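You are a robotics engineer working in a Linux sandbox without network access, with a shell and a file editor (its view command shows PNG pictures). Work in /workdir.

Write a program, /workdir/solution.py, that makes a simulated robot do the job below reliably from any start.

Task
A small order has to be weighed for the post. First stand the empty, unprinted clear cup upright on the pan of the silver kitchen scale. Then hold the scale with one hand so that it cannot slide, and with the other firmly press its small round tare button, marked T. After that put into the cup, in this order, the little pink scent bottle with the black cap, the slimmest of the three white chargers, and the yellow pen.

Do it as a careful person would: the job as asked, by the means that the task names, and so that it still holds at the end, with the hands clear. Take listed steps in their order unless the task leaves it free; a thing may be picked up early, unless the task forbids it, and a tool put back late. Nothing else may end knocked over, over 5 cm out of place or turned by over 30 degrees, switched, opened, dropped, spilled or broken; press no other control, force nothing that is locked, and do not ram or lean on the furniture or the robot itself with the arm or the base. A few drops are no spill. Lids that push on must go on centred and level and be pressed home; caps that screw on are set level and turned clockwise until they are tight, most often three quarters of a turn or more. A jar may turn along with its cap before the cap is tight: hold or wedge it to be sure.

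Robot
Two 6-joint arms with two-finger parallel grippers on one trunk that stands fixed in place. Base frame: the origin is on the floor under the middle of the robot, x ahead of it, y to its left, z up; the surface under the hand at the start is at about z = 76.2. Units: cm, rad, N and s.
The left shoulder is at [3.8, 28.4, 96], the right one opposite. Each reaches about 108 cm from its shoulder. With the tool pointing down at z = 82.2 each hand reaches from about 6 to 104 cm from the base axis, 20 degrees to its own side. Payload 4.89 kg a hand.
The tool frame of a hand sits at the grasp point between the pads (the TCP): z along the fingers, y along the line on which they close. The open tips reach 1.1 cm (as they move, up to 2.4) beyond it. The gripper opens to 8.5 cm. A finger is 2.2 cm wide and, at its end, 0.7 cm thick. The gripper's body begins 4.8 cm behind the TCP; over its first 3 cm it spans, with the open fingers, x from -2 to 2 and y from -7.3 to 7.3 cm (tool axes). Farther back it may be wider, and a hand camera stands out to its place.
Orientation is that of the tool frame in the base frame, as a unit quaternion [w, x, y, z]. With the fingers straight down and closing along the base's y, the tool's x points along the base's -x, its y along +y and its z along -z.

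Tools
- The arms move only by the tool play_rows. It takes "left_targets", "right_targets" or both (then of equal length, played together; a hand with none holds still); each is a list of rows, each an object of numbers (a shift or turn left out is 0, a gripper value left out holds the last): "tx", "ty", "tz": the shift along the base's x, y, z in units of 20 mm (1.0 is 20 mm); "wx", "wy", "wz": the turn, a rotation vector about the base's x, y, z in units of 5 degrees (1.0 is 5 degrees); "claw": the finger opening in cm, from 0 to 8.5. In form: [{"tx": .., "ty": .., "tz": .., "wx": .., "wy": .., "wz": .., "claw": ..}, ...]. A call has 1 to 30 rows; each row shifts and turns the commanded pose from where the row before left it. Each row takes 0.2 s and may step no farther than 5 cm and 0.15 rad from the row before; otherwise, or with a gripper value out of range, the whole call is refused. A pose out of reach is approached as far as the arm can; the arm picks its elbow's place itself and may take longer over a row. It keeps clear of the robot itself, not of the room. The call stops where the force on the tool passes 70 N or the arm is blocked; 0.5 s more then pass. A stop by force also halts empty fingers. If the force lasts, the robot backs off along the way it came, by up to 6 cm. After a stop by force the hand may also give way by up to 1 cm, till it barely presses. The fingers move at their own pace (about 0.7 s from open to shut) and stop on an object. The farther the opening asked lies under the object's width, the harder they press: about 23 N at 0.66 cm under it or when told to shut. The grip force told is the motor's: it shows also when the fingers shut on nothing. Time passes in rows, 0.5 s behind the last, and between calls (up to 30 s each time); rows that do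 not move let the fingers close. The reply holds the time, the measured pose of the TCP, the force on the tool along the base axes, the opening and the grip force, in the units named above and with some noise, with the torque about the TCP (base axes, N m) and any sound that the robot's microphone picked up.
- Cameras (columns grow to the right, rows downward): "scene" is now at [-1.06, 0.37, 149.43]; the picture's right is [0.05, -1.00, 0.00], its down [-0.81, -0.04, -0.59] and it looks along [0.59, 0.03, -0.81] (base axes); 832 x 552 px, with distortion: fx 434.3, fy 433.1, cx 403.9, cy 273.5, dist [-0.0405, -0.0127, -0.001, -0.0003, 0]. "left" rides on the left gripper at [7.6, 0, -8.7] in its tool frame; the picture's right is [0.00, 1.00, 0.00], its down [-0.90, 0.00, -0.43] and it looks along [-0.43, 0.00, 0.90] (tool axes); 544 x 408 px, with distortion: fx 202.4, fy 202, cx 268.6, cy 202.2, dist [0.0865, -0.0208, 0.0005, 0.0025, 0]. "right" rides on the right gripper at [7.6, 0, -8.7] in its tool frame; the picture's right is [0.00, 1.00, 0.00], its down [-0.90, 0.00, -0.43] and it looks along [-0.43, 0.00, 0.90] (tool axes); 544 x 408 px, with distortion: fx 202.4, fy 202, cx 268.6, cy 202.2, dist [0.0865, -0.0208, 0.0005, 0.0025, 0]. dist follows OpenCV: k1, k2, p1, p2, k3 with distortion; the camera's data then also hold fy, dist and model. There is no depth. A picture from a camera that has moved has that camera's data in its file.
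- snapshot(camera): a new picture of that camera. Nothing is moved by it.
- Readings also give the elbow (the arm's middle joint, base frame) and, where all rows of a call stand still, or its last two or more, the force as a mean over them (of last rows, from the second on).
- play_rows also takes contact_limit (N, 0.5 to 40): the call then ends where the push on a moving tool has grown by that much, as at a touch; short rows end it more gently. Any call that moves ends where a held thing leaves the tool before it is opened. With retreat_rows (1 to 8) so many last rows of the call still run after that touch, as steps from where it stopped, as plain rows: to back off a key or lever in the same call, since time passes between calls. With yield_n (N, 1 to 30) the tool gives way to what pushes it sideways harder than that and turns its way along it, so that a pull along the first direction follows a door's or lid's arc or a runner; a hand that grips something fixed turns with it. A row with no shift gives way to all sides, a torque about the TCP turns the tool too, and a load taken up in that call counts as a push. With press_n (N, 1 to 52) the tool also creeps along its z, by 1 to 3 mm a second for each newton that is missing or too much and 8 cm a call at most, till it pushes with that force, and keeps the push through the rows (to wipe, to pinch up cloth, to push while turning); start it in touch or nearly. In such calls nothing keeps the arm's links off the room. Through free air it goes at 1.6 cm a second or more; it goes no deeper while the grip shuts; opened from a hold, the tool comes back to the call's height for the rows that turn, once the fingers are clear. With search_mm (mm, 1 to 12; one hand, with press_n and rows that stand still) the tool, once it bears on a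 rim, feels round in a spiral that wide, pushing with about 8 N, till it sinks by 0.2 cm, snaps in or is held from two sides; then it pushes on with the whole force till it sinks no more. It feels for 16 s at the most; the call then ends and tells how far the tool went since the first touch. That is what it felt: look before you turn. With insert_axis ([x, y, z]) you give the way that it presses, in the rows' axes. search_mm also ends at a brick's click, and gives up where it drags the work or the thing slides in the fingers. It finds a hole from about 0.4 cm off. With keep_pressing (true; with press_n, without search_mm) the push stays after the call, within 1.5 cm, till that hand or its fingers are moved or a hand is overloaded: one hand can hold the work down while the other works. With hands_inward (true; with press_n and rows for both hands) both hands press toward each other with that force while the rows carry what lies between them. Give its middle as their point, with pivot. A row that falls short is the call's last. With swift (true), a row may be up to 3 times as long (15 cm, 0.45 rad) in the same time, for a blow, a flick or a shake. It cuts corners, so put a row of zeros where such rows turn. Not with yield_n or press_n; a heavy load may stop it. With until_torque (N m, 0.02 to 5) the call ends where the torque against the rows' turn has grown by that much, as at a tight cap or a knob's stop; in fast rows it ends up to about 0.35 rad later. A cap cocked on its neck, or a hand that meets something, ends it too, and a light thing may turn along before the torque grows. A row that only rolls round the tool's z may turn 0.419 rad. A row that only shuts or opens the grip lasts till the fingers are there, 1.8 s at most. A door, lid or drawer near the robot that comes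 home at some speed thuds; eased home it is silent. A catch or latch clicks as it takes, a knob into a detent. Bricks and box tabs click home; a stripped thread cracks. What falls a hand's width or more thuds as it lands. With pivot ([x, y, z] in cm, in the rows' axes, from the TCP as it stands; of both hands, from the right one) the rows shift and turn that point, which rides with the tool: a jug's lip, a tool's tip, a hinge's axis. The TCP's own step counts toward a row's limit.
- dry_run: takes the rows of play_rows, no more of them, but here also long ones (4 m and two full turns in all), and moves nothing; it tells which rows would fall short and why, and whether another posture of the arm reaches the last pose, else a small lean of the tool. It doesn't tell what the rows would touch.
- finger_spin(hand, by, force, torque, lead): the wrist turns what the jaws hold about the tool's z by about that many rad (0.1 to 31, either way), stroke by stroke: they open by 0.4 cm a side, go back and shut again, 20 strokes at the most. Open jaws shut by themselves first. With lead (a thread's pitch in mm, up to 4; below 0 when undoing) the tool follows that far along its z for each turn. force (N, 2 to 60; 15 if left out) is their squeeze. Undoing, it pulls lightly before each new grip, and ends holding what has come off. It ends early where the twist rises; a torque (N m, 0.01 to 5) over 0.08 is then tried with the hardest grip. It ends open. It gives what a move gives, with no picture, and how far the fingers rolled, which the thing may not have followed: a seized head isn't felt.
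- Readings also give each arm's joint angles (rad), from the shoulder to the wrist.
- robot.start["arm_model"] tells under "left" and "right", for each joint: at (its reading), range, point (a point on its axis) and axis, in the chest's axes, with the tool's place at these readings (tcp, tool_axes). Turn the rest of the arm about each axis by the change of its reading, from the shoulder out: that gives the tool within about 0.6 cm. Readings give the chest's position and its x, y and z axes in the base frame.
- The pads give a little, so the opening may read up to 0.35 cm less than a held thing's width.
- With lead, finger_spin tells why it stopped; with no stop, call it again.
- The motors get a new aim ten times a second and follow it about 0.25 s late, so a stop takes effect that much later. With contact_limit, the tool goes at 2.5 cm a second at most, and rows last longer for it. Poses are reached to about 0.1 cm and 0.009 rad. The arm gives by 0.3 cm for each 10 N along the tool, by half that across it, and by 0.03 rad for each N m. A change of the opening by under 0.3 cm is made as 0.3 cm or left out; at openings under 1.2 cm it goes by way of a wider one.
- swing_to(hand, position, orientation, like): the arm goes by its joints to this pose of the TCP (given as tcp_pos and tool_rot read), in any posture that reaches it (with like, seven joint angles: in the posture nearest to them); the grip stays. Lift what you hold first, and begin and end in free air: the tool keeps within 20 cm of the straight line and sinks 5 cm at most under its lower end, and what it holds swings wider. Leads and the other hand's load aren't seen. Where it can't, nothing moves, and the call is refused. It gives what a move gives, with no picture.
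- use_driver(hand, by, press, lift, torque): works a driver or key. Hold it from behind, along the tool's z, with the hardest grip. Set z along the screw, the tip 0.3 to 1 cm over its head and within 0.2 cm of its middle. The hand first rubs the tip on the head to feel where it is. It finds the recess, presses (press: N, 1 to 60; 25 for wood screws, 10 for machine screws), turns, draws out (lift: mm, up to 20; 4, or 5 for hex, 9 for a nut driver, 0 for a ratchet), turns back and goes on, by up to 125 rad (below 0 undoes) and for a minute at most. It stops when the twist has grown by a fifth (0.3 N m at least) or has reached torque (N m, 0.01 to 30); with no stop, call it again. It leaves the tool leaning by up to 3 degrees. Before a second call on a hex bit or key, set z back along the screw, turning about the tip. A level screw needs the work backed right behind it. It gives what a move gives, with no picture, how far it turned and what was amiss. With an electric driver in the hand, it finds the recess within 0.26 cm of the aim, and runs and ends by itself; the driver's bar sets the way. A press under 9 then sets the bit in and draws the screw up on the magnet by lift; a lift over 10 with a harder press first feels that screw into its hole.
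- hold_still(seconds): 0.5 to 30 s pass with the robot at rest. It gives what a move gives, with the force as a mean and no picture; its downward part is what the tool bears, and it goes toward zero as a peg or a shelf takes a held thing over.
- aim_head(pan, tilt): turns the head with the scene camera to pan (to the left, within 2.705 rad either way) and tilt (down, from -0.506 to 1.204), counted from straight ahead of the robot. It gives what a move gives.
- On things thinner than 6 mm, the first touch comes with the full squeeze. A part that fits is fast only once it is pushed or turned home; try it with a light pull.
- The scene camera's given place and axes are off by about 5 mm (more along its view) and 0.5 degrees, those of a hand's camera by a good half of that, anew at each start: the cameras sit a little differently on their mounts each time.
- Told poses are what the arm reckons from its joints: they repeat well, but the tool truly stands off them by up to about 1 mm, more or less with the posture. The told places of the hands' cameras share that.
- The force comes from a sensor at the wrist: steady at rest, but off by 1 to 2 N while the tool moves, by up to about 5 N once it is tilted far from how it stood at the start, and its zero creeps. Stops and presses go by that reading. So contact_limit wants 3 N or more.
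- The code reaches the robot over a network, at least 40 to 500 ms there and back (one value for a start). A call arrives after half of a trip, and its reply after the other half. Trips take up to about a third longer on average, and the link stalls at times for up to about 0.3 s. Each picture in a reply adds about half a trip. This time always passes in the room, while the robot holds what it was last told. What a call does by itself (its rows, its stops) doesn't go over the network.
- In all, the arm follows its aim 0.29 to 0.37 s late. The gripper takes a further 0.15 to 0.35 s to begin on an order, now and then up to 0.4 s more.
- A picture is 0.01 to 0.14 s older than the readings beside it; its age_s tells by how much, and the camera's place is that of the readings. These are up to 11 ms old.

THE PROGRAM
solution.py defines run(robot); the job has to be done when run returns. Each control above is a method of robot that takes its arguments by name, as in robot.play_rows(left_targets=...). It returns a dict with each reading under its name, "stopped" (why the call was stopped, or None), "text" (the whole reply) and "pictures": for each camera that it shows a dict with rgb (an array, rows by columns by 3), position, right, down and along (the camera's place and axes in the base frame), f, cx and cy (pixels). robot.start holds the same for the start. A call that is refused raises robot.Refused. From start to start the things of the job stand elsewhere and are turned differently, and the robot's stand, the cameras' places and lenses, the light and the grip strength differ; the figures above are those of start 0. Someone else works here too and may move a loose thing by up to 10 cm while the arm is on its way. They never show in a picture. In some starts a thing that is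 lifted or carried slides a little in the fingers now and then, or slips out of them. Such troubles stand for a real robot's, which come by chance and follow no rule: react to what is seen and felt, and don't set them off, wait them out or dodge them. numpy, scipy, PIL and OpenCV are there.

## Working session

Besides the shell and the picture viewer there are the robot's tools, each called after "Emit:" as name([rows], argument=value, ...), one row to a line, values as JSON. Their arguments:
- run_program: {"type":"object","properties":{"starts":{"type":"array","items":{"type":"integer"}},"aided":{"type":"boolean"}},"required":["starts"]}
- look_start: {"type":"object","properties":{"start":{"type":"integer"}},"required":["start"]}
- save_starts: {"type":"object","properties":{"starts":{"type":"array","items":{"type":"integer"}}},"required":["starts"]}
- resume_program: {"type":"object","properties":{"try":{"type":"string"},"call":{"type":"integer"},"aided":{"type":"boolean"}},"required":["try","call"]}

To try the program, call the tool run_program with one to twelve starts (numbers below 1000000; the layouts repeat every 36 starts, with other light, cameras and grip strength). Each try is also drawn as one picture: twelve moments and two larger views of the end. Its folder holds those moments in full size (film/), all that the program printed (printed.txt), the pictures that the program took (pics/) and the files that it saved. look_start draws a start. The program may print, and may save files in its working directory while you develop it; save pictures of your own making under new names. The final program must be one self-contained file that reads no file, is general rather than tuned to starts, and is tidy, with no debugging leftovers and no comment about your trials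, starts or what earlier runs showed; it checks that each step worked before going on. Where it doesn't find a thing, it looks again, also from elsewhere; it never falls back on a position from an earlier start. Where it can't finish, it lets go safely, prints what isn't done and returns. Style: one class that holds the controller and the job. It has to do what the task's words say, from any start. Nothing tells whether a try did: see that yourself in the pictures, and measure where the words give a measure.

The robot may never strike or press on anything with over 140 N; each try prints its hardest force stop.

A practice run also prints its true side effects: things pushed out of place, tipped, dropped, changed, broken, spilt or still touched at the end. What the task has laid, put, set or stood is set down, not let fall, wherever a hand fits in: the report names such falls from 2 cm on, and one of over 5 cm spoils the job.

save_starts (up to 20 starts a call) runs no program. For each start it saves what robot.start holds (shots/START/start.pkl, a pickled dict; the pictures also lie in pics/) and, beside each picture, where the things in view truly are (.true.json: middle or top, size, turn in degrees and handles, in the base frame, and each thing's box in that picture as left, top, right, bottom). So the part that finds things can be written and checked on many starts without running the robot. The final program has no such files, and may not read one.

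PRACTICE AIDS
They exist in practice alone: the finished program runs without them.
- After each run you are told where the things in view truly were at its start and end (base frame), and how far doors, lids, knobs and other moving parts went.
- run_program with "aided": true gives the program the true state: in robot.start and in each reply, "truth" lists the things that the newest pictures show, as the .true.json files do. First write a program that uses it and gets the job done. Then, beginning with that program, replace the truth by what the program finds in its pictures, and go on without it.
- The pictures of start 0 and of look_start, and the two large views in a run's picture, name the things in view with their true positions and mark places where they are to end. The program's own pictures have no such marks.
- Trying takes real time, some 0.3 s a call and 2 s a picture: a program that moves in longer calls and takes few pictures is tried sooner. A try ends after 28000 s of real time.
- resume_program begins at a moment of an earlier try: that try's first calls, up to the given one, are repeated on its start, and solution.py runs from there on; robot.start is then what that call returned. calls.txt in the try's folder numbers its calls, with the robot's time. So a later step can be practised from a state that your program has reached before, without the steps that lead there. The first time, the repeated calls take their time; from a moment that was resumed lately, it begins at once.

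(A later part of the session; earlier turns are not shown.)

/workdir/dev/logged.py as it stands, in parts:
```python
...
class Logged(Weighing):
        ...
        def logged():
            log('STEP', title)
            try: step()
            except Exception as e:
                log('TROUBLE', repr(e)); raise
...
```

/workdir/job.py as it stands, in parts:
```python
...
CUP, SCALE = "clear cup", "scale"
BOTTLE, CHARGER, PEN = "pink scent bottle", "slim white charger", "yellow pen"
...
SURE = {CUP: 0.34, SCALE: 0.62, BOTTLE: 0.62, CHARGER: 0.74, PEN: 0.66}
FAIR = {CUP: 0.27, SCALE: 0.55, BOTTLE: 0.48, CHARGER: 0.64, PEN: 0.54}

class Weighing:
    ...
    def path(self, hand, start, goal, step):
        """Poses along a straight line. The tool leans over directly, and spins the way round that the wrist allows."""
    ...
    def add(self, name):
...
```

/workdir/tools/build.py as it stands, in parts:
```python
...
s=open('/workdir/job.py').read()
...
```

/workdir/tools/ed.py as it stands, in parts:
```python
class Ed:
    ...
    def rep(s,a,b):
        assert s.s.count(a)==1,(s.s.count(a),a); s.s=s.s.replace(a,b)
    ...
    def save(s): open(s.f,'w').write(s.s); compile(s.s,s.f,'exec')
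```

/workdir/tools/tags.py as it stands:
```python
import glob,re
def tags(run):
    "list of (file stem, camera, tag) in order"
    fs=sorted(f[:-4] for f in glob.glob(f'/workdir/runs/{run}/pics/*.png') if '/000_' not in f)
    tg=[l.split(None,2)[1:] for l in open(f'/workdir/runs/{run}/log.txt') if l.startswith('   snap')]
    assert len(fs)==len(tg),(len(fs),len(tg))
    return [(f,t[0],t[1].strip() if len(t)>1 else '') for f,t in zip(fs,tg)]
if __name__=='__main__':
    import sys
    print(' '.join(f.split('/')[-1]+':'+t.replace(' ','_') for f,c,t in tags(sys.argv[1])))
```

```bash
cd /workdir && sed -n 800,1200p job.py
```

```text
        self.load = Record(name=name, hand=hand, width=width, balls=balls, origin=(position, axes),
                           heights=self.height_map(name, 1.0))
        self.trail[name] = [self.known[name].centre]
        if name in ITEMS:
            del self.known[name]

    def let_go(self, extra, lift):
        hand, width, self.load = self.load.hand, self.load.width, None
        self.grip(hand, width + extra)
        self.move(hand, self.pose(hand)[0] + lift * UP, step=1.5)

    # ---------------------------------------------------------------- the cup

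    def plan_cup_grasp(self, hand):
        """Where to pinch the cup's wall, counted from the middle of its rim, and the tool's axes."""
        rim, goal = self.known[CUP].centre, self.on_scale(PAN) + CUP_HEIGHT * UP
        options = []
        for bearing, side, tilt in itertools.product(range(0, 360, 15), (90, -90), (0, 15, 30)):
            axes = self.turn(self.level(bearing + 90), 6.5) @ self.facing(bearing + side, tilt)
            offset = (CUP_MOUTH - 0.1) * self.level(bearing) - UP
            arms = [self.arm(hand, place + offset + lift * UP, axes) for place in (rim, goal) for lift in (0, 15)]
            if all(arm.fits for arm in arms):
                cramped = sum(max(0, 30 - np.hypot(*(place + offset)[:2])) for place in (rim, goal))
                options.append((sum(abs(arm.twist) for arm in arms) / 2 + tilt / 5 + cramped / 4, offset, axes))
        if not options:
            raise RuntimeError("the cup is out of reach")
        return min(options, key=lambda option: option[0])[1:]

    def stand_cup(self):
        self.scene = self.overview()
        self.seek(SCALE)
        self.seek(CUP)
        if self.cup_is_on_pan(2.5):
            return
        hand = self.hand_for(self.known[CUP].centre, self.on_scale(PAN))
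        offset, axes = self.plan_cup_grasp(hand)
        self.park(OTHER[hand])
        self.travel(hand, self.known[CUP].centre + offset + 6 * UP, axes, 4.0)
        if self.track(CUP, self.look(hand)) > 1.5:
            raise RuntimeError("the cup has moved")
        rim = self.known[CUP].centre
        self.move(hand, rim + offset + 4.5 * UP)
        if self.feel(hand, rim + offset) > 0.6 or self.track(CUP, self.look(hand)) > 0.7:
            raise RuntimeError("the cup's wall is not between the fingers")
        width = self.grip(hand, 0)
        if not 0.1 < width < 1.1:
            self.grip(hand, 4.0)
            raise RuntimeError("the fingers did not shut on the cup's wall")
        self.take_up(CUP, hand, width, np.array([[*(rim - (CUP_HEIGHT - 3.4) * UP), 3.4], [*rim, CUP_RIM]]))

        lift = SCALE_TOP + CUP_HEIGHT + 2.5
        self.carry(np.r_[self.on_scale(PAN)[:2], lift] + offset, axes, TABLE + 4)
        for _ in range(4):
            view = self.look(hand)
            if self.track(SCALE, view) == np.inf and self.track(SCALE, self.look("scene")) == np.inf:
                raise RuntimeError("the scale is not where it was")
            above = np.r_[self.on_scale(PAN)[:2], lift] + offset
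            near = self.apart(above, self.pose(hand)[0]) < 0.8
            self.move(hand, above, step=2.0)
            if near:
                break
        self.feel(hand, above - 3.2 * UP, step=0.5, force=3)
        self.let_go(2.6, 7)
        self.known[CUP].centre = self.on_scale(PAN) + CUP_HEIGHT * UP
        self.clouds = []
        self.inspect()
        if not self.cup_is_on_pan(2.5):
            raise RuntimeError("the cup does not stand in the middle of the pan")

    # ---------------------------------------------------------------- taring

    def touch_position(self, place, axes):
        """Where the TCP is when the lowest edge of the shut fingers touches a place on the scale."""
        return self.on_scale(place) - axes @ [-np.sign(axes[2, 0]), 0, self.tip(0)]

    def touch_options(self, hand, place):
        rim = self.known[CUP].centre
        for heading, tilt in itertools.product(range(0, 360, 20), (15, 25, 35, -15, -25)):
            axes = self.facing(heading, tilt)
            position = self.touch_position(place, axes)
            above = np.r_[position[:2], rim[2] + 6.5]
            arms = [self.arm(hand, station, axes) for station in (position, above)]
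            if all(arm.fits for arm in arms):
                balls = self.limb_balls(hand, position, axes)
                to_cup = np.hypot(np.maximum(self.apart(balls, rim) - CUP_RIM, 0), np.maximum(balls[:, 2] - rim[2], 0))
                room = (np.minimum(to_cup, np.hypot(*balls.T[:2]) - 10) - balls[:, 3]).min()
                if room > 1.8:
                    ease = min(room, 5) - 0.4 * abs(arms[0].twist) - 0.5 * (tilt < 0) - 0.05 * abs(tilt)
                    yield Record(hand=hand, place=place, above=above, axes=axes, balls=balls, ease=ease)

    def plan_tare(self):
        """How one hand holds the scale by its corner while the other presses, clear of the cup and each other."""
        def merit(holder, presser, balls):
            gaps = cdist(holder.balls[:, :3], balls[:, :3]) - holder.balls[:, 3:] - balls[:, 3]
            return np.interp(gaps.min(), (-10, 4, 8), (-40, 4, 8)) + holder.ease + presser.ease

        def way_in(touch):
            poses = self.path(touch.hand, self.parking(touch.hand), (touch.above, touch.axes), 6.0)[-8:]
            lowered = [touch.balls + [0, 0, lift, 0] for lift in (0, 4, 8, 12)]
            return np.vstack(lowered + [self.limb_balls(touch.hand, *pose) for pose in poses])

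        pairs = [pair for hand in SIDE for pair in itertools.product(self.touch_options(hand, CORNER),
                                                                     self.touch_options(OTHER[hand], BUTTON))]
        if not pairs:
            raise RuntimeError("the hands cannot reach the scale together")
        pairs.sort(key=lambda pair: -merit(*pair, pair[1].balls))
        return max(pairs[:200], key=lambda pair: merit(*pair, way_in(pair[1])))

    def press(self, touch, force, **options):
        """Come down on a place on the scale, and press on it."""
        self.move(touch.hand, touch.above, touch.axes, 0)
        self.move(touch.hand, self.touch_position(touch.place, touch.axes) + 8 * UP, step=2.0)
        if self.track(SCALE, self.look(touch.hand)) > 1.5:
            raise RuntimeError("the scale has moved")
        position = self.touch_position(touch.place, touch.axes)
        self.move(touch.hand, position + 1.5 * UP, step=2.0)
        if not 0.3 < self.feel(touch.hand, position - UP, step=0.4) < 1.8:
            raise RuntimeError("the scale was not felt where it was seen")
        self.play(touch.hand, [{}] * 8, press_n=force, insert_axis=[0, 0, -1], **options)

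    def tare(self):
        self.inspect()
        if not self.cup_is_on_pan(3.5):
            self.stand_cup()
        holder, presser = self.plan_tare()
        self.park(*SIDE)
        try:
            self.press(holder, 14, keep_pressing=True)
            if self.state[holder.hand + "_wrist_force"][2] < 8:
                raise RuntimeError("the scale is not held down")
            self.press(presser, 22)
        finally:
            for touch in (presser, holder):
                self.rise(touch.hand, touch.above[2])
                self.move(touch.hand, *self.parking(touch.hand))
        self.reading = self.read_display(self.inspect())
        if not self.shows_zero(self.reading):
            raise RuntimeError("the display does not show zero")

    # ---------------------------------------------------------------- the items

    def rod_grasps(self, name):
        """Grasps near an end of a round thing, slanted so that it can be let down into the cup endwise."""
        item, found = ITEMS[name], self.known[name]
        for sign, end in zip((-1, 1), item.ends):
            along = sign * found.axes[:, 2]
            spot = found.centre + end * found.axes[:, 2] - item.inset * along
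            level = self.unit(np.cross(UP, along) + [0, 1e-6, 0])
            for roll, slant in itertools.product(range(0, 360, 12), (0, 20, 35, 50, 62, -20, -35, -50, -62)):
                across = self.turn(along, roll) @ level
                yield Record(spot=spot, axes=self.frame(self.turn(across, slant) @ -along, across), depth=0.7,
                             width=2 * item.radius, play=1.9, exit=along if along[2] > 0.7 else UP,
                             cost=(abs(slant) / 60)**2 + 0.5 * (sign < 0))

    def block_grasps(self, name):
        """Grasps on any two opposite faces of the charger, or from its back to its prongs."""
        item, found = ITEMS[name], self.known[name]
        middle = found.centre + np.mean(item.ends) * found.axes[:, 2]
        sizes = [2 * half for half in PARTS[name][0][:2]] + [np.ptp(item.ends)]
        for side, sign, tilt in itertools.product(range(3), (-1, 1), (0, 15, -15, 30, -30)):
            across = sign * found.axes[:, side]
            if abs(across[2]) < 0.2:
                across = self.unit(across * [1, 1, 0])
            down = self.turn(across, tilt) @ self.unit(across[2] * across - UP)
            yield Record(spot=middle if side == 2 else found.centre, axes=self.frame(down, across), depth=0.6,
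                         width=sizes[side], play=1.1, exit=UP, cost=abs(tilt) / 15 + (side == 2))

    def plan_grasp(self, name, hand):
        """The grasp with the most room round the hand, among those from which the cup can be filled."""
        found, room, options = self.known[name], self.clearance(name), []
        for grasp in self.block_grasps(name) if name == CHARGER else self.rod_grasps(name):
            axes = grasp.axes
            if axes[2, 2] > -0.62 or abs(axes[2, 1]) > 0.6:
                continue
            grasp.position = grasp.spot + (grasp.depth - self.tip(grasp.width)) * axes[:, 2]
            shut = self.placed(self.hand_balls(grasp.width), grasp.position, axes)
            too_low = max(0, TABLE + 0.25 - (shut[:, 2] - shut[:, 3]).min())
            grasp.position = grasp.position + too_low * UP
            clear = np.r_[(grasp.position + 13 * grasp.exit)[:2], CRUISE + 3.5]
            arms = [self.arm(hand, position, axes) for position in (grasp.position, clear)]
            if too_low > 1.0 or not all(arm.fits for arm in arms):
                continue
            balls = self.hand_balls(grasp.width + grasp.play)
            margin = np.interp(balls[:, 2], (-6, -1, 1.5), (2.5, 0.7, 0.25))
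            gaps = np.min([room(self.placed(balls, grasp.position + lift * grasp.exit, axes)) for lift in (0, 3, 7, 12)], 0)
            shortfall = np.maximum(margin - gaps, 0) / np.sqrt(margin + 0.5)
            grasp.cost += 3 * shortfall.max()**2 + 0.3 * (shortfall**2).sum() + too_low + 0.1 * abs(arms[0].twist)
            grasp.cost += sum(4 for other in self.failed_grasps if np.linalg.norm(other.spot - grasp.spot) < 1
                              and abs(other.axes[:, 1] @ axes[:, 1]) > 0.9)
            options.append(grasp)
        own = self.placed(self.item_balls(name), found.centre, found.axes)
        for grasp in sorted(options, key=lambda option: option.cost)[:12]:
            held = np.c_[(own[:, :3] - grasp.position) @ grasp.axes, own[:, 3]]
            if self.plan_release(name, hand, held, grasp.width):
                return grasp
        raise RuntimeError(f"the {name} cannot be grasped where it is")

    def plan_release(self, name, hand, held, width):
        """The pose that takes a held item deepest into a free part of the cup, counted from the rim's middle."""
        balls = np.vstack([self.hand_balls(width + 0.8) + [0, 0, 0, 0.45], held + [0, 0, 0, 0.25]])
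        spots = np.vstack([np.zeros(3), *(r * self.level(np.arange(0, 360, 30)) for r in (0.8, 1.5, 2.1))])
        taken = np.array(self.spots_in_cup or [np.zeros(3)])
        crowding = -np.minimum(self.apart(spots[:, None], taken).min(1), 3 if self.spots_in_cup else 1.5)
        floor, options = CUP_FLOOR - CUP_HEIGHT, []
        for heading, tilt in itertools.product(range(0, 360, 15), range(-40, 41, 5)):
            axes = self.facing(heading, tilt)
            turned, item = self.placed(balls, 0, axes), self.placed(held, 0, axes)
            steepness = abs(self.unit(item[-1, :3] - item[0, :3])[2])
            if name != CHARGER and steepness < 0.85:
                continue
            lowest = item[item[:, 2].argmin()]
            shifts = spots - (item[:, :3].mean(0) if name == CHARGER else lowest[:3]) * [1, 1, 0]
            out, radius = np.hypot(*np.moveaxis(turned[:, :2] + shifts[:, None, :2], -1, 0)), turned[:, 3]
            in_cone = floor * np.minimum((CUP_MOUTH - out - radius) / (CUP_MOUTH - CUP_FOOT), 1)
            on_rim = np.sqrt(np.maximum(radius**2 - np.maximum(abs(out - CUP_MOUTH - 0.15) - 0.15, 0)**2, 0))
            bounds = np.where(out + radius < CUP_MOUTH, in_cone, np.where(out - radius < CUP_RIM, on_rim, floor))
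            shifts[:, 2] = (np.maximum(bounds, floor + radius - 0.25) - turned[:, 2]).max(1)
            falls = shifts[:, 2] + lowest[2] - lowest[3] - floor
            costs = falls + 1.2 * crowding + 30 * (1 - steepness) * (name != CHARGER) + 0.03 * abs(tilt)
            costs[(out[:, -len(held):] + radius[-len(held):] > CUP_MOUTH)[:, item[:, 2] < lowest[2] + 3].any(1)] = np.inf
            best = costs.argmin()
            arms = [self.arm(hand, self.known[CUP].centre + shifts[best] + lift * UP, axes) for lift in (0, 18)]
            if costs[best] < np.inf and all(arm.fits for arm in arms):
                options.append(Record(cost=costs[best] + 0.5 * abs(arms[0].twist), offset=shifts[best], axes=axes,
                                      spot=spots[best], fall=falls[best], entry=-floor - falls[best]))
        return min(options, key=lambda option: option.cost, default=None)

    def pick(self, name):
        self.scene = self.overview()
        found = self.seek(name)
        hand = found.views[0].camera
        self.album += found.views
        tall = self.height_map(name, 1.0)[self.apart(self.grid(*WORK_AREA, 1.0, [0])[:, :, 0], found.centre) < 17].max()
        if tall < CRUISE - 15:
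            views = self.look_round(hand, found.centre, found.aside, max(tall + 9, TABLE + 20))
            closer = self.fit(name, views, found.centre, found.axes, (0.3, 0)) if views else found
            if closer.score < 0.85 * FAIR[name]:
                raise RuntimeError(f"the {name} has moved")
            closer.views = views or found.views
            found = self.known[name] = closer
        grasp = self.plan_grasp(name, hand)
        opening = grasp.width + grasp.play
        self.travel(hand, grasp.position + 12 * grasp.exit, grasp.axes, opening)
        try:
            self.move(hand, grasp.position + 4.5 * grasp.exit, step=1.5)
            view = self.look(hand)
            closer = self.fit(name, [view, *found.views], found.centre, found.axes, (0.1, 0))
            if self.match([view], self.shape(name), closer.centre, closer.axes, 0.15) < 0.25:
                raise RuntimeError(f"the {name} has moved")
            self.known[name] = closer
            shift = (closer.centre - found.centre) * [1, 1, 0]
            self.move(hand, grasp.position + shift + 3.5 * grasp.exit)
            if self.feel(hand, grasp.position + shift) > 0.5:
                self.failed_grasps.append(grasp)
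                raise RuntimeError(f"something is in the way at the {name}")
            width = self.grip(hand, 0)
            if abs(width - grasp.width) > 0.55:
                self.failed_grasps.append(grasp)
                self.grip(hand, opening)
                raise RuntimeError(f"the fingers did not shut on the {name}")
        except RuntimeError:
            self.move(hand, grasp.position + 12 * grasp.exit, step=1.5)
            raise
        self.take_up(name, hand, width, self.placed(self.item_balls(name), closer.centre, closer.axes))
        self.move(hand, self.pose(hand)[0] + (13 if name == PEN and grasp.exit[2] < 1 else 4) * grasp.exit, step=1.5)

    def put_in_cup(self):
        load, hand = self.load, self.load.hand
        for attempt in range(5):
            plan = self.plan_release(load.name, hand, load.balls, load.width)
            if not plan:
                raise RuntimeError("the cup is out of reach")
            above = plan.offset + (plan.entry + 3) * UP
            for _ in range(4):
                if self.apart(self.pose(hand)[0], self.known[CUP].centre) > 16:
                    self.carry(self.known[CUP].centre + above, plan.axes, TABLE + 10)
                self.move(hand, self.known[CUP].centre + above, plan.axes, step=2.0)
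                moved = self.track(CUP, self.look(hand))
                if moved < 1.5:
                    break
                if moved == np.inf and self.track(CUP, self.look("scene")) == np.inf:
                    raise RuntimeError("the cup is not where it was")
            self.move(hand, self.known[CUP].centre + above)
            short = self.feel(hand, self.known[CUP].centre + plan.offset - 0.2 * UP * (plan.fall < 0.1), force=3)
            self.spots_in_cup.append(plan.spot)
            if short < 0.6 or plan.fall + short < 4.5 or (attempt >= 3 and short < plan.entry - 1):
                self.let_go(0.8, max(6, plan.entry - 4))
                return
            self.move(hand, self.known[CUP].centre + above, step=1.5)
        raise RuntimeError(f"the {load.name} does not go into the cup")

    def has_arrived(self, name):
        """Whether the scale has taken on weight, and the item does not lie beside the cup."""
        views = self.inspect()
        reading = self.read_display(views)
        if self.difference(reading, self.reading) < 0.03:
            return False
        for found in self.detect(name, views, self.known[SCALE].centre):
            if found.score >= SURE[name] and self.apart(found.centre, self.known[CUP].centre) > CUP_RIM + 1.5:
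                self.known[name] = found
                return False
        self.reading = reading
        return True

    def add(self, name):
        if self.trail[name] and self.has_arrived(name):
            return
        self.pick(name)
        self.put_in_cup()
        if not self.has_arrived(name):
            raise RuntimeError(f"the {name} is not in the cup")
        if not self.cup_is_on_pan(4.0):
            self.stand_cup()

    # ---------------------------------------------------------------- the whole job

    def stand_down(self):
        """Set a load down where it came from, and lift both hands clear."""
        try:
            if self.load:
                hand, (position, axes) = self.load.hand, self.load.origin
                self.carry(position + 3 * UP, axes, TABLE + 4)
                self.feel(hand, position, force=3)
                self.let_go(1.0, 6)
        except (RuntimeError, self.robot.Refused) as trouble:
            print(f"While setting the load down, {trouble}.")
        for hand in sorted(SIDE, key=lambda name: -self.pose(name)[0][2]):
            position = self.pose(hand)[0]
            if position[2] < CRUISE - 1:
                self.drive(hand, np.r_[position[:2], CRUISE], step=2.0)

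    def accomplish(self, title, step):
        for _ in range(TRIES):
            try:
                step()
                return True
            except (RuntimeError, LookupError, self.robot.Refused) as trouble:
                print(f"Could not yet {title}: {trouble}.")
                self.stand_down()
                if isinstance(trouble, LookupError):
                    break
        return False

    def work(self):
        steps = [("look the table over", self.survey), ("stand the cup on the scale", self.stand_cup),
                 ("tare the scale", self.tare), *((f"put the {name} into the cup", partial(self.add, name))
                                                  for name in ORDER)]
        while steps and self.accomplish(*steps[0]):
            del steps[0]
        self.accomplish("draw the hands back", partial(self.park, *SIDE))
        print("Not done: " + "; ".join(title for title, _ in steps) + "." if steps else "The order is weighed.")


def run(robot):
    Weighing(robot).work()
```

```bash
cd /workdir && cat dev/logged.py && cat dev/off.py && cat tools/ed.py && cat tools/build.py
```

```text
# ======== practice only ========
import pickle, sys, traceback, time
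LOG = open('log.txt', 'w')
def fmt(x):
    if isinstance(x, (np.ndarray, np.floating, float)): return str(np.round(np.asarray(x, float), 2).tolist()).replace(', ', ' ')
    return str(x)
def log(*a):
    LOG.write(' '.join(map(fmt, a)) + '\n'); LOG.flush()
TRUE = {'plain clear cup': CUP, 'kitchen scale': SCALE, BOTTLE: BOTTLE, CHARGER: CHARGER, PEN: PEN}
class Logged(Weighing):
    def __init__(s, robot):
        super().__init__(robot); s.T = {}; s.snaps = []; s.note(robot.start); s.inks = []
    def note(s, o):
        for t in o.get('truth') or []:
            n = t['name']; c = np.array(t.get('centre', t.get('top')), float)
            if n == 'gum packet': continue
            if n in s.T and np.linalg.norm(c - s.T[n]['c']) > 0.3 and n != 'black scent cap':
                log('      TRUTH', n, s.T[n]['c'], '->', c, t.get('yaw'), t.get('tilt'))
            s.T[n] = dict(t, c=c)
    def stack(s):
        f = sys._getframe(2); out = []
        while f and f.f_code.co_name != 'accomplish':
            if f.f_code.co_name not in out: out.append(f.f_code.co_name)
            f = f.f_back
        return '/'.join(out[::-1])
    def look(s, camera):
        o = s.robot.snapshot(camera=camera); tag = s.stack(); log('   snap', camera, tag, len(s.snaps)); s.note(o)
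        s.snaps.append(dict(camera=camera, tag=tag, w=s.state.get(camera + '_opening'), truth=dict(s.T), known={k: (v.centre, v.axes) for k, v in s.known.items()}))
        v = s.develop(camera, o['pictures'][camera]); v.n = len(s.snaps) - 1
        return v
    def calibrate(s, camera, views):
        super().calibrate(camera, views); log('mount', camera, s.mount[camera] * [1, 1, 1, 57, 57, 57])
    def drive(s, hand, position, *a, **k):
        try: return super().drive(hand, position, *a, **k)
        finally:
            e = np.linalg.norm(s.pose(hand)[0] - position); st = s.state['stopped']
            log('go', hand[0], np.asarray(position, float), s.pose(hand)[1][:, 2], 'e%.2f' % e, 'F', np.array(s.state[hand + '_wrist_force']), 'w', s.state[hand + '_opening'], 't', s.state['time_s'], 'touch' if st and 'as much as' in st else st or '')
    def grip(s, hand, opening):
        w = super().grip(hand, opening); log('grip', hand, opening, w, s.state[hand + '_grip_force'], s.state[hand + '_wrist_force']); return w
    def detect(s, name, views, *a, **k):
        F = super().detect(name, views, *a, **k)
        log('DETECT', name, len(views), ' | '.join('%.2f %s %s' % (f.score, fmt(f.centre), fmt(f.axes[:, 0 if name == SCALE else 2]) if name != CUP else '') for f in F)); return F
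    def track(s, name, view):
        m = super().track(name, view); log('TRACK', name, float(m), s.known[name].score, s.known[name].centre); return m
    def plan_grasp(s, name, hand):
        g = super().plan_grasp(name, hand); f = s.known[name]
        log('GRASP', name, f.score, f.centre, f.axes[:, 2], '->', g.position, 'z', g.axes[:, 2], 'y', g.axes[:, 1], 'w', g.width, 'cost', g.cost); return g
    def plan_release(s, name, *a):
        r = super().plan_release(name, *a)
        if r: log('RELEASE', name, r.offset, 'z', r.axes[:, 2], 'spot', r.spot[:2], 'fall', r.fall)
        return r
    def match(s, views, shape, centre, axes, slack=0.0):
        m = super().match(views, shape, centre, axes, slack)
        if sys._getframe(1).f_code.co_name in ('pick', 'close_in'): log('HOVER', m, centre)
        return m
    def read_display(s, views):
        ink = super().read_display(views); cols = np.nonzero(ink.max(1) > 0.5 * ink.max())[0]; s.inks.append(ink)
        log('DISPLAY max', ink.max(), 'width', np.ptp(cols) / 20, 'diff', s.difference(ink, s.reading) if s.reading is not None and s.reading.ndim == 2 else ''); return ink
    def accomplish(s, title, step):
        def logged():
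            log('STEP', title)
            try: step()
            except Exception as e:
                log('TROUBLE', repr(e)); raise
        return super().accomplish(title, logged)
    def work(s):
        try: super().work()
        except Exception: log(traceback.format_exc()); print(traceback.format_exc()[-500:])
        finally:
            log('END t', s.state['time_s'], 'cpu', time.process_time())
            pickle.dump(dict(snaps=s.snaps, mount=s.mount, gain=s.gain, inks=s.inks), open('snaps.pkl', 'wb'))

def run(robot):
    Logged(robot).work()
import sys; sys.path[:0]=['/workdir','/workdir/tools','/workdir/dev']
import pickle, time, json, glob, re
import numpy as np, cv2
import job
from job import *
import cam
from tags import tags
from data import T, RUNS
np.set_printoptions(precision=2, suppress=True, linewidth=200)
class Fake:
    class Refused(Exception): pass
    def __init__(s, start): s.start=pickle.load(open(f'/workdir/shots/{start%36}/start.pkl','rb'))
def view(J,f,w=8.5):
    c=f.split('_')[-1]
    J.state=dict(J.state,left_opening=w,right_opening=w); v=J.develop(c,cam.load(f)); v.file=f
    if c=='scene': J.balance('scene',[v])
    return v
def old(run):
    s=int(run.split('start')[1]); J=Weighing(Fake(s)); M=pickle.load(open('/workdir/dev/mounts.pkl','rb'))
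    J.tags=tags(run)
    for h in SIDE:
        J.mount[h]=M[run,h]; V=[view(J,f) for f,c,t in J.tags if c==h and t=='survey']; J.balance(h,V); J.album+=V
    J.scene=[view(J,f) for f,c,t in J.tags if c=='scene' and t=='survey'][0]
    J.get=lambda tag,w=8.5:[view(J,f,w) for f,c,t in J.tags if t.startswith(tag)]
    t=J.t=T(s)
    J.known[SCALE]=Record(centre=np.r_[t['scale'][:2],78],axes=J.turn(UP,t['yaw']))
    J.known[CUP]=Record(centre=J.on_scale(PAN)+CUP_HEIGHT*UP,axes=np.eye(3))
    return J
def want(t,name):
    lv=Weighing.level
    return {BOTTLE:(t['bottle'],UP),PEN:(t['pen']+5.4*t['axis'],t['axis']),CHARGER:(t['charger']+.8*lv(t['desk']),-lv(t['desk']))}[name]
def describe(J,g):
    z=g.axes[:,2]; y=g.axes[:,1]
    return 'pos %s z %s y %s w %.1f+%.1f cost %.2f'%(g.position,z,y,g.width,g.play,g.cost)
def drawmap(J,name,g=None,h=12,k=7):
    cell=.35; H=J.height_map(name,cell); c=J.known[name].centre
    i,j=((c[:2]-h-WORK_AREA[0])/cell).astype(int); n=int(2*h/cell); o=WORK_AREA[0]+np.array([i,j])*cell
    M=np.full((n,n),TABLE); B=H[i:i+n,j:j+n]; M[:B.shape[0],:B.shape[1]]=B
    im=cv2.applyColorMap(np.clip((M-c[2]+8)/20*255,0,255).astype(np.uint8),cv2.COLORMAP_TURBO); im[M<=TABLE+.01]=0
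    im=cv2.resize(im[::-1,::-1],None,fx=k,fy=k,interpolation=cv2.INTER_NEAREST)
    px=lambda p:(int((n-.5-(p[1]-o[1])/cell)*k),int((n-.5-(p[0]-o[0])/cell)*k))
    for b in J.placed(J.item_balls(name),c,J.known[name].axes): cv2.circle(im,px(b),int(b[3]/cell*k),(160,160,160),1)
    if g:
        room=J.clearance(name); B=J.placed(J.hand_balls(g.width+g.play),g.position,g.axes)
        for b,r in zip(B,room(B)):
            if b[3]<3: cv2.circle(im,px(b),int(b[3]/cell*k),(255,255,255) if r>.3 else (255,0,255),1)
        cv2.putText(im,'%.2f'%g.cost,(5,20),0,.6,(255,255,255),2)
    return im
def new(run):
    "job with the calibration of a logged run; J.v(n) gives snapshot n"
    s=int(run.split('start')[1]); J=Weighing(Fake(s)); D=pickle.load(open(f'/workdir/runs/{run}/snaps.pkl','rb'))
    J.mount.update(D['mount']); J.gain.update(D['gain']); J.snaps=D['snaps']; J.inks=D['inks']
    fs=sorted(f[:-4] for f in glob.glob(f'/workdir/runs/{run}/pics/*.png') if '/000_' not in f); assert len(fs)==len(J.snaps)
    J.files=fs; J.v=lambda n:view(J,fs[n],J.snaps[n]['w'] or 0)
    J.idx=lambda *words:[n for n,p in enumerate(J.snaps) if all(w in p['tag']+' '+p['camera'] for w in words)]
    def at(n): J.known={k:Record(centre=c,axes=a,score=1) for k,(c,a) in J.snaps[n]['known'].items()}
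    J.at=at
    try: J.t=T(s%36)
    except Exception: J.t=None
    return J
def overlay(J,name,v,f,h=40,k=4):
    u=J.project(v,f.centre[None])[0]; x0,y0=int(u[0])-h,int(u[1])-h
    im=np.clip((v.rgb*J.gain[v.camera]/5.5),0,1)**.7*255
    im=cv2.copyMakeBorder(im.astype(np.uint8)[...,::-1],400,400,400,400,0)[y0+400:y0+400+2*h,x0+400:x0+400+2*h]
    if im.shape[:2]!=(2*h,2*h): return np.zeros((2*h*k,2*h*k,3),np.uint8)
    im=cv2.resize(im,None,fx=k,fy=k,interpolation=cv2.INTER_CUBIC)
    for pts,*_ in J.shape(name):
        p=(J.project(v,pts@f.axes.T+f.centre)-[x0,y0]+.5)*k
        cv2.polylines(im,[cv2.convexHull(p.astype(np.int32))],True,(0,255,0))
    cv2.putText(im,'%.2f'%f.score,(4,16),0,.55,(0,255,255),2); return im
class Ed:
    def __init__(s,f='/workdir/job.py'): s.f=f; s.s=open(f).read()
    def rep(s,a,b):
        assert s.s.count(a)==1,(s.s.count(a),a); s.s=s.s.replace(a,b)
    def span(s,a,b,new):
        assert s.s.count(a)==1,(s.s.count(a),a); i=s.s.index(a); j=s.s.index(b,i+len(a)); s.s=s.s[:i]+new+s.s[j:]
    def method(s,name,new):
        "replace a whole method"
        import re
        m=re.search(r'(    @staticmethod\n)?    def %s\(.*?\n\n(?=    (def |@|# ---)|\n?def run)'%name,s.s,re.S); assert m,name
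        s.s=s.s[:m.start()]+(new.strip('\n')+'\n\n' if new else '')+s.s[m.end():]
    def save(s): open(s.f,'w').write(s.s); compile(s.s,s.f,'exec')
import sys
s=open('/workdir/job.py').read()
if sys.argv[1]=='dev': s=s[:s.index('\n\ndef run(robot):')]+open('/workdir/dev/logged.py').read()
open('/workdir/solution.py','w').write(s)
```

```bash
cd /workdir && python - <<'E'
import sys; sys.path.insert(0,'tools')
from ed import Ed
e=Ed('/workdir/dev/logged.py')
e.rep("""        for t in o.get('truth') or []:
            n = t['name']; c = np.array(t.get('centre', t.get('top')), float)
            if n == 'gum packet': continue
""","""        L = o.get('truth') or []
        for t in L:
            n = t['name']; c = np.array(t.get('centre', t.get('top')), float)
            if n in ('gum packet', 'brown crisp bag', 'new flat bag') or sum(u['name'] == n for u in L) > 1: s.dup.add(n)
            if n in s.dup: continue
""")
e.rep("s.T = {}; s.snaps = [];","s.T = {}; s.dup = set(); s.snaps = [];")
e.save()
e=Ed()
e.rep("FAIR = {CUP: 0.27, SCALE: 0.55, BOTTLE: 0.48, CHARGER: 0.64, PEN: 0.54}","FAIR = {CUP: 0.27, SCALE: 0.55, BOTTLE: 0.48, CHARGER: 0.64, PEN: 0.61}")
e.save()
E
python tools/build.py dev; ls runs | tail -30
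```

```text
003_start0
004_start0
005_start0
006_start0
007_start0
008_start0
009_start0
010_start0
010_start1
010_start17
010_start4
011_start0
011_start1
011_start17
011_start2
011_start3
011_start4
011_start6
011_start8
012_start0
012_start17
```

Emit:
run_program(starts=[0,17,3,4], aided=true)

```text
start 0: the program ran to its end; ended at 404 s after 194 calls; force stops 0; side effects: none; picture: runs/013_start0/film.png
truly, at the start (base frame, cm): plain clear cup middle [41.7, -31.1, 82.9], turned 120.0 degrees; kitchen scale pan top [29.3, -12.1, 78.0], turned 171.0 degrees; kitchen scale middle [29.6, -10.3, 77.1], turned 171.0 degrees; kitchen scale tare button middle [25.6, -0.9, 78.1], slid to -0.0 (shut 0.0, open 0.2); pink scent bottle middle [83.4, 37.2, 79.2], turned -90.0 degrees; slim white charger middle [59.7, 29.1, 79.6], turned 180.0 degrees; yellow pen middle [92.5, 29.9, 84.4], turned -91.0 degrees; small white charger middle [59.3, 20.4, 80.5], turned 80.0 degrees; long coiled cable middle [58.5, 20.0, 80.0], turned -90.0 degrees; spray button middle [80.7, 32.0, 98.0], slid to -0.0 (shut 0.0, open 0.6); narrow coiled cable middle [53.7, 22.5, 78.4], turned 90.0 degrees; gum packet middle [52.6, -17.9, 76.9], turned -93.0 degrees; gum packet middle [55.5, -17.9, 76.9], turned -92.0 degrees; big white charger middle [66.5, 25.8, 81.2], turned -149.0 degrees; gum packet middle [58.4, -17.9, 76.9], turned -97.0 degrees; flat white case middle [54.4, 22.8, 77.3], turned -90.0 degrees
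truly, at the end (base frame, cm): plain clear cup middle [29.0, -12.3, 84.7], turned 123.0 degrees; kitchen scale pan top [29.3, -12.1, 78.0], turned 171.0 degrees; kitchen scale middle [29.6, -10.3, 77.1], turned 171.0 degrees; kitchen scale tare button middle [25.6, -0.9, 78.1], slid to -0.0 (shut 0.0, open 0.2); pink scent bottle middle [30.1, -14.0, 81.4], turned -76.0 degrees; slim white charger middle [29.1, -11.6, 79.4], turned 12.0 degrees; yellow pen middle [31.6, -13.1, 85.8], turned -160.0 degrees; big mostly teal gum bag middle [65.1, 44.1, 82.5], turned -90.0 degrees; gum packet middle [66.2, 62.5, 82.3], turned -62.0 degrees; calculator middle [57.0, -58.0, 77.2], turned -98.0 degrees; flat empty bag middle [56.1, -44.0, 76.4]; gum packet middle [69.2, 61.0, 82.5], turned -72.0 degrees; gum packet middle [63.3, 59.0, 78.3], turned 150.0 degrees; gum packet middle [62.9, 64.2, 79.5], turned -74.0 degrees; gum packet middle [68.1, 61.9, 81.2], turned 140.0 degrees; gum packet middle [65.7, 64.2, 80.3], turned 118.0 degrees
truly, parts that move: kitchen scale tare button slides from 0 (shut) to 2 (open) mm: -0 at the start, -0 to -0 on the way, -0 at the end; spray button slides from 0 (shut) to 6 (open) mm: -0 at the start, -0 to -0 on the way, -0 at the end
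The order is weighed.

start 17: the program ran to its end; ended at 792 s after 333 calls; force stops 0; side effects: none; picture: runs/013_start17/film.png
truly, at the start (base frame, cm): plain clear cup middle [96.5, -48.7, 82.9], turned 147.0 degrees; kitchen scale pan top [72.1, -19.4, 78.0], turned 141.0 degrees; kitchen scale middle [73.3, -18.0, 77.1], turned 141.0 degrees; kitchen scale tare button middle [74.4, -7.8, 78.1], slid to -0.0 (shut 0.0, open 0.2); pink scent bottle middle [82.2, 42.9, 79.2], turned -45.0 degrees; slim white charger middle [71.1, 20.4, 79.6], turned -135.0 degrees; yellow pen middle [93.8, 44.1, 84.4], turned -46.0 degrees; big mostly teal gum bag middle [64.3, 34.8, 82.5], turned -45.0 degrees; spray button middle [83.9, 37.3, 98.0], slid to -0.0 (shut 0.0, open 0.6); black mouse middle [65.1, 22.8, 78.0], turned -42.0 degrees; gum packet middle [52.1, 48.6, 82.3], turned -17.0 degrees; gum packet middle [55.3, 49.7, 82.5], turned -27.0 degrees; gum packet middle [52.5, 44.1, 78.3], turned -165.0 degrees; gum packet middle [53.5, 50.1, 82.0], turned -145.0 degrees; gum packet middle [58.3, 44.1, 78.3], turned -85.0 degrees; gum packet middle [53.9, 49.4, 81.2], turned -175.0 degrees
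truly, at the end (base frame, cm): plain clear cup middle [72.3, -19.6, 84.7], turned 151.0 degrees; kitchen scale pan top [72.1, -19.4, 78.0], turned 141.0 degrees; kitchen scale middle [73.3, -18.0, 77.1], turned 141.0 degrees; kitchen scale tare button middle [74.4, -7.8, 78.1], slid to -0.0 (shut 0.0, open 0.2); pink scent bottle middle [72.1, -19.9, 81.5], turned -31.0 degrees; slim white charger middle [71.1, 20.4, 79.6], turned -135.0 degrees; yellow pen middle [93.8, 44.1, 84.4], turned -46.0 degrees; part filled bag middle [52.8, 56.6, 82.4]; gum packet middle [52.1, 48.6, 82.3], turned -17.0 degrees; gum packet middle [55.3, 49.7, 82.5], turned -27.0 degrees; gum packet middle [53.5, 50.1, 82.0], turned -145.0 degrees; gum packet middle [48.8, 52.3, 80.7], turned -75.0 degrees; gum packet middle [51.7, 56.1, 80.9], turned 115.0 degrees; gum packet middle [50.6, 49.4, 80.3], turned 163.0 degrees; gum packet middle [58.5, 50.9, 81.9], turned -165.0 degrees; gum packet middle [45.3, 56.2, 80.5], turned -127.0 degrees
truly, parts that move: kitchen scale tare button slides from 0 (shut) to 2 (open) mm: -0 at the start, -0 to -0 on the way, -0 at the end; spray button slides from 0 (shut) to 6 (open) mm: -0 at the start, -0 to -0 on the way, -0 at the end
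Could not yet put the slim white charger into the cup: the slim white charger cannot be grasped where it is.
Could not yet put the slim white charger into the cup: the slim white charger cannot be grasped where it is.
Could not yet put the slim white charger into the cup: the slim white charger cannot be grasped where it is.
Could not yet put the slim white charger into the cup: the slim white charger cannot be grasped where it is.
Could not yet put the slim white charger into the cup: the slim white charger cannot be grasped where it is.
Could not yet put the slim white charger into the cup: the slim white charger cannot be grasped where it is.
Not done: put the slim white charger into the cup; put the yellow pen into the cup.

start 3: the program ran to its end; ended at 549 s after 292 calls; force stops 0; side effects: none; picture: runs/013_start3/film.png
truly, at the start (base frame, cm): 
truly, at the end (base frame, cm): plain clear cup middle [33.2, 12.7, 84.7], turned -91.0 degrees; kitchen scale pan top [33.5, 12.3, 78.0], turned 16.0 degrees; kitchen scale middle [34.0, 10.6, 77.1], turned 16.0 degrees; kitchen scale tare button middle [41.7, 3.9, 78.1], slid to -0.0 (shut 0.0, open 0.2); pink scent bottle middle [35.0, 11.7, 81.4], turned -42.0 degrees; slim white charger middle [32.9, 13.1, 79.4], turned 61.0 degrees; yellow pen middle [34.1, 10.3, 86.8], turned -153.0 degrees; big mostly teal gum bag middle [70.0, 49.2, 82.5], turned -90.0 degrees; calculator middle [62.0, -53.0, 77.2], turned -98.0 degrees; black mouse middle [62.2, 40.1, 78.0], turned -87.0 degrees; flat empty bag middle [61.1, -39.0, 76.4]; gum packet middle [71.1, 67.5, 82.3], turned -62.0 degrees; gum packet middle [68.3, 64.0, 78.3], turned 150.0 degrees; gum packet middle [67.8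, 69.2, 79.5], turned -74.0 degrees; gum packet middle [74.2, 66.0, 82.5], turned -72.0 degrees; gum packet middle [72.4, 60.0, 78.3], turned -130.0 degrees
truly, parts that move: kitchen scale tare button slides from 0 (shut) to 2 (open) mm: -0 at the start, -0 to -0 on the way, -0 at the end; spray button slides from 0 (shut) to 6 (open) mm: -0 at the start, -0 to -0 on the way, -0 at the end
Could not yet put the pink scent bottle into the cup: the pink scent bottle slipped out of the fingers.
The order is weighed.

start 4: the program ran to its end; ended at 847 s after 461 calls; force stops 0; side effects: none; picture: runs/013_start4/film.png
truly, at the start (base frame, cm): plain clear cup middle [47.0, -48.5, 82.9], turned -3.0 degrees; kitchen scale pan top [41.9, -22.6, 78.0], turned -164.0 degrees; kitchen scale middle [41.4, -20.9, 77.1], turned -164.0 degrees; kitchen scale tare button middle [33.7, -14.2, 78.1], slid to -0.0 (shut 0.0, open 0.2); pink scent bottle middle [88.4, 32.2, 79.2], turned -90.0 degrees; slim white charger middle [64.7, 24.1, 79.6], turned 180.0 degrees; yellow pen middle [97.5, 24.9, 84.4], turned -91.0 degrees; small white charger middle [64.3, 15.4, 80.5], turned 80.0 degrees; long coiled cable middle [63.5, 15.0, 80.0], turned -90.0 degrees; narrow coiled cable middle [58.7, 17.5, 78.4], turned 90.0 degrees; spray button middle [85.7, 27.0, 98.0], slid to -0.0 (shut 0.0, open 0.6); flat white case middle [59.4, 17.8, 77.3], turned -90.0 degrees; silver tin middle [65.4, 12.8, 77.9], turned -90.0 degrees; magenta basket middle [67.7, 16.4, 79.9], turned -90.0 degrees; lime plastic token middle [53.2, 17.4, 76.4], turned -90.0 degrees; big white charger middle [71.5, 20.9, 81.2], turned -149.0 degrees
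truly, at the end (base frame, cm): plain clear cup middle [41.5, -22.6, 84.7], turned 0.0 degrees; kitchen scale pan top [41.9, -22.6, 78.0], turned -164.0 degrees; kitchen scale middle [41.4, -20.9, 77.1], turned -164.0 degrees; kitchen scale tare button middle [33.7, -14.2, 78.1], slid to -0.0 (shut 0.0, open 0.2); pink scent bottle middle [42.6, -24.5, 81.4], turned -57.0 degrees; slim white charger middle [41.1, -22.2, 79.4], turned -158.0 degrees; yellow pen middle [40.8, -24.9, 85.6], turned -163.0 degrees; flat empty bag middle [61.1, -49.0, 76.4]; gum packet middle [71.1, 57.5, 82.3], turned -62.0 degrees; black scent cap middle [42.6, -24.5, 85.6], turned -57.0 degrees; gum packet middle [67.8, 59.2, 79.5], turned -74.0 degrees; gum packet middle [63.8, 64.1, 78.3], turned 177.0 degrees; gum packet middle [66.1, 60.5, 78.3], turned -159.0 degrees; gum packet middle [68.3, 54.0, 78.3], turned 150.0 degrees; calculator middle [62.0, -63.0, 77.2], turned -98.0 degrees; big mostly teal gum bag middle [70.0, 39.2, 82.5], turned -90.0 degrees
truly, parts that move: kitchen scale tare button slides from 0 (shut) to 2 (open) mm: -0 at the start, -0 to -0 on the way, -0 at the end; spray button slides from 0 (shut) to 6 (open) mm: -0 at the start, -0 to -0 on the way, -0 at the end
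Could not yet put the yellow pen into the cup: the yellow pen has moved.
Could not yet put the yellow pen into the cup: the yellow pen has moved.
Could not yet put the yellow pen into the cup: the yellow pen has moved.
The order is weighed.
```

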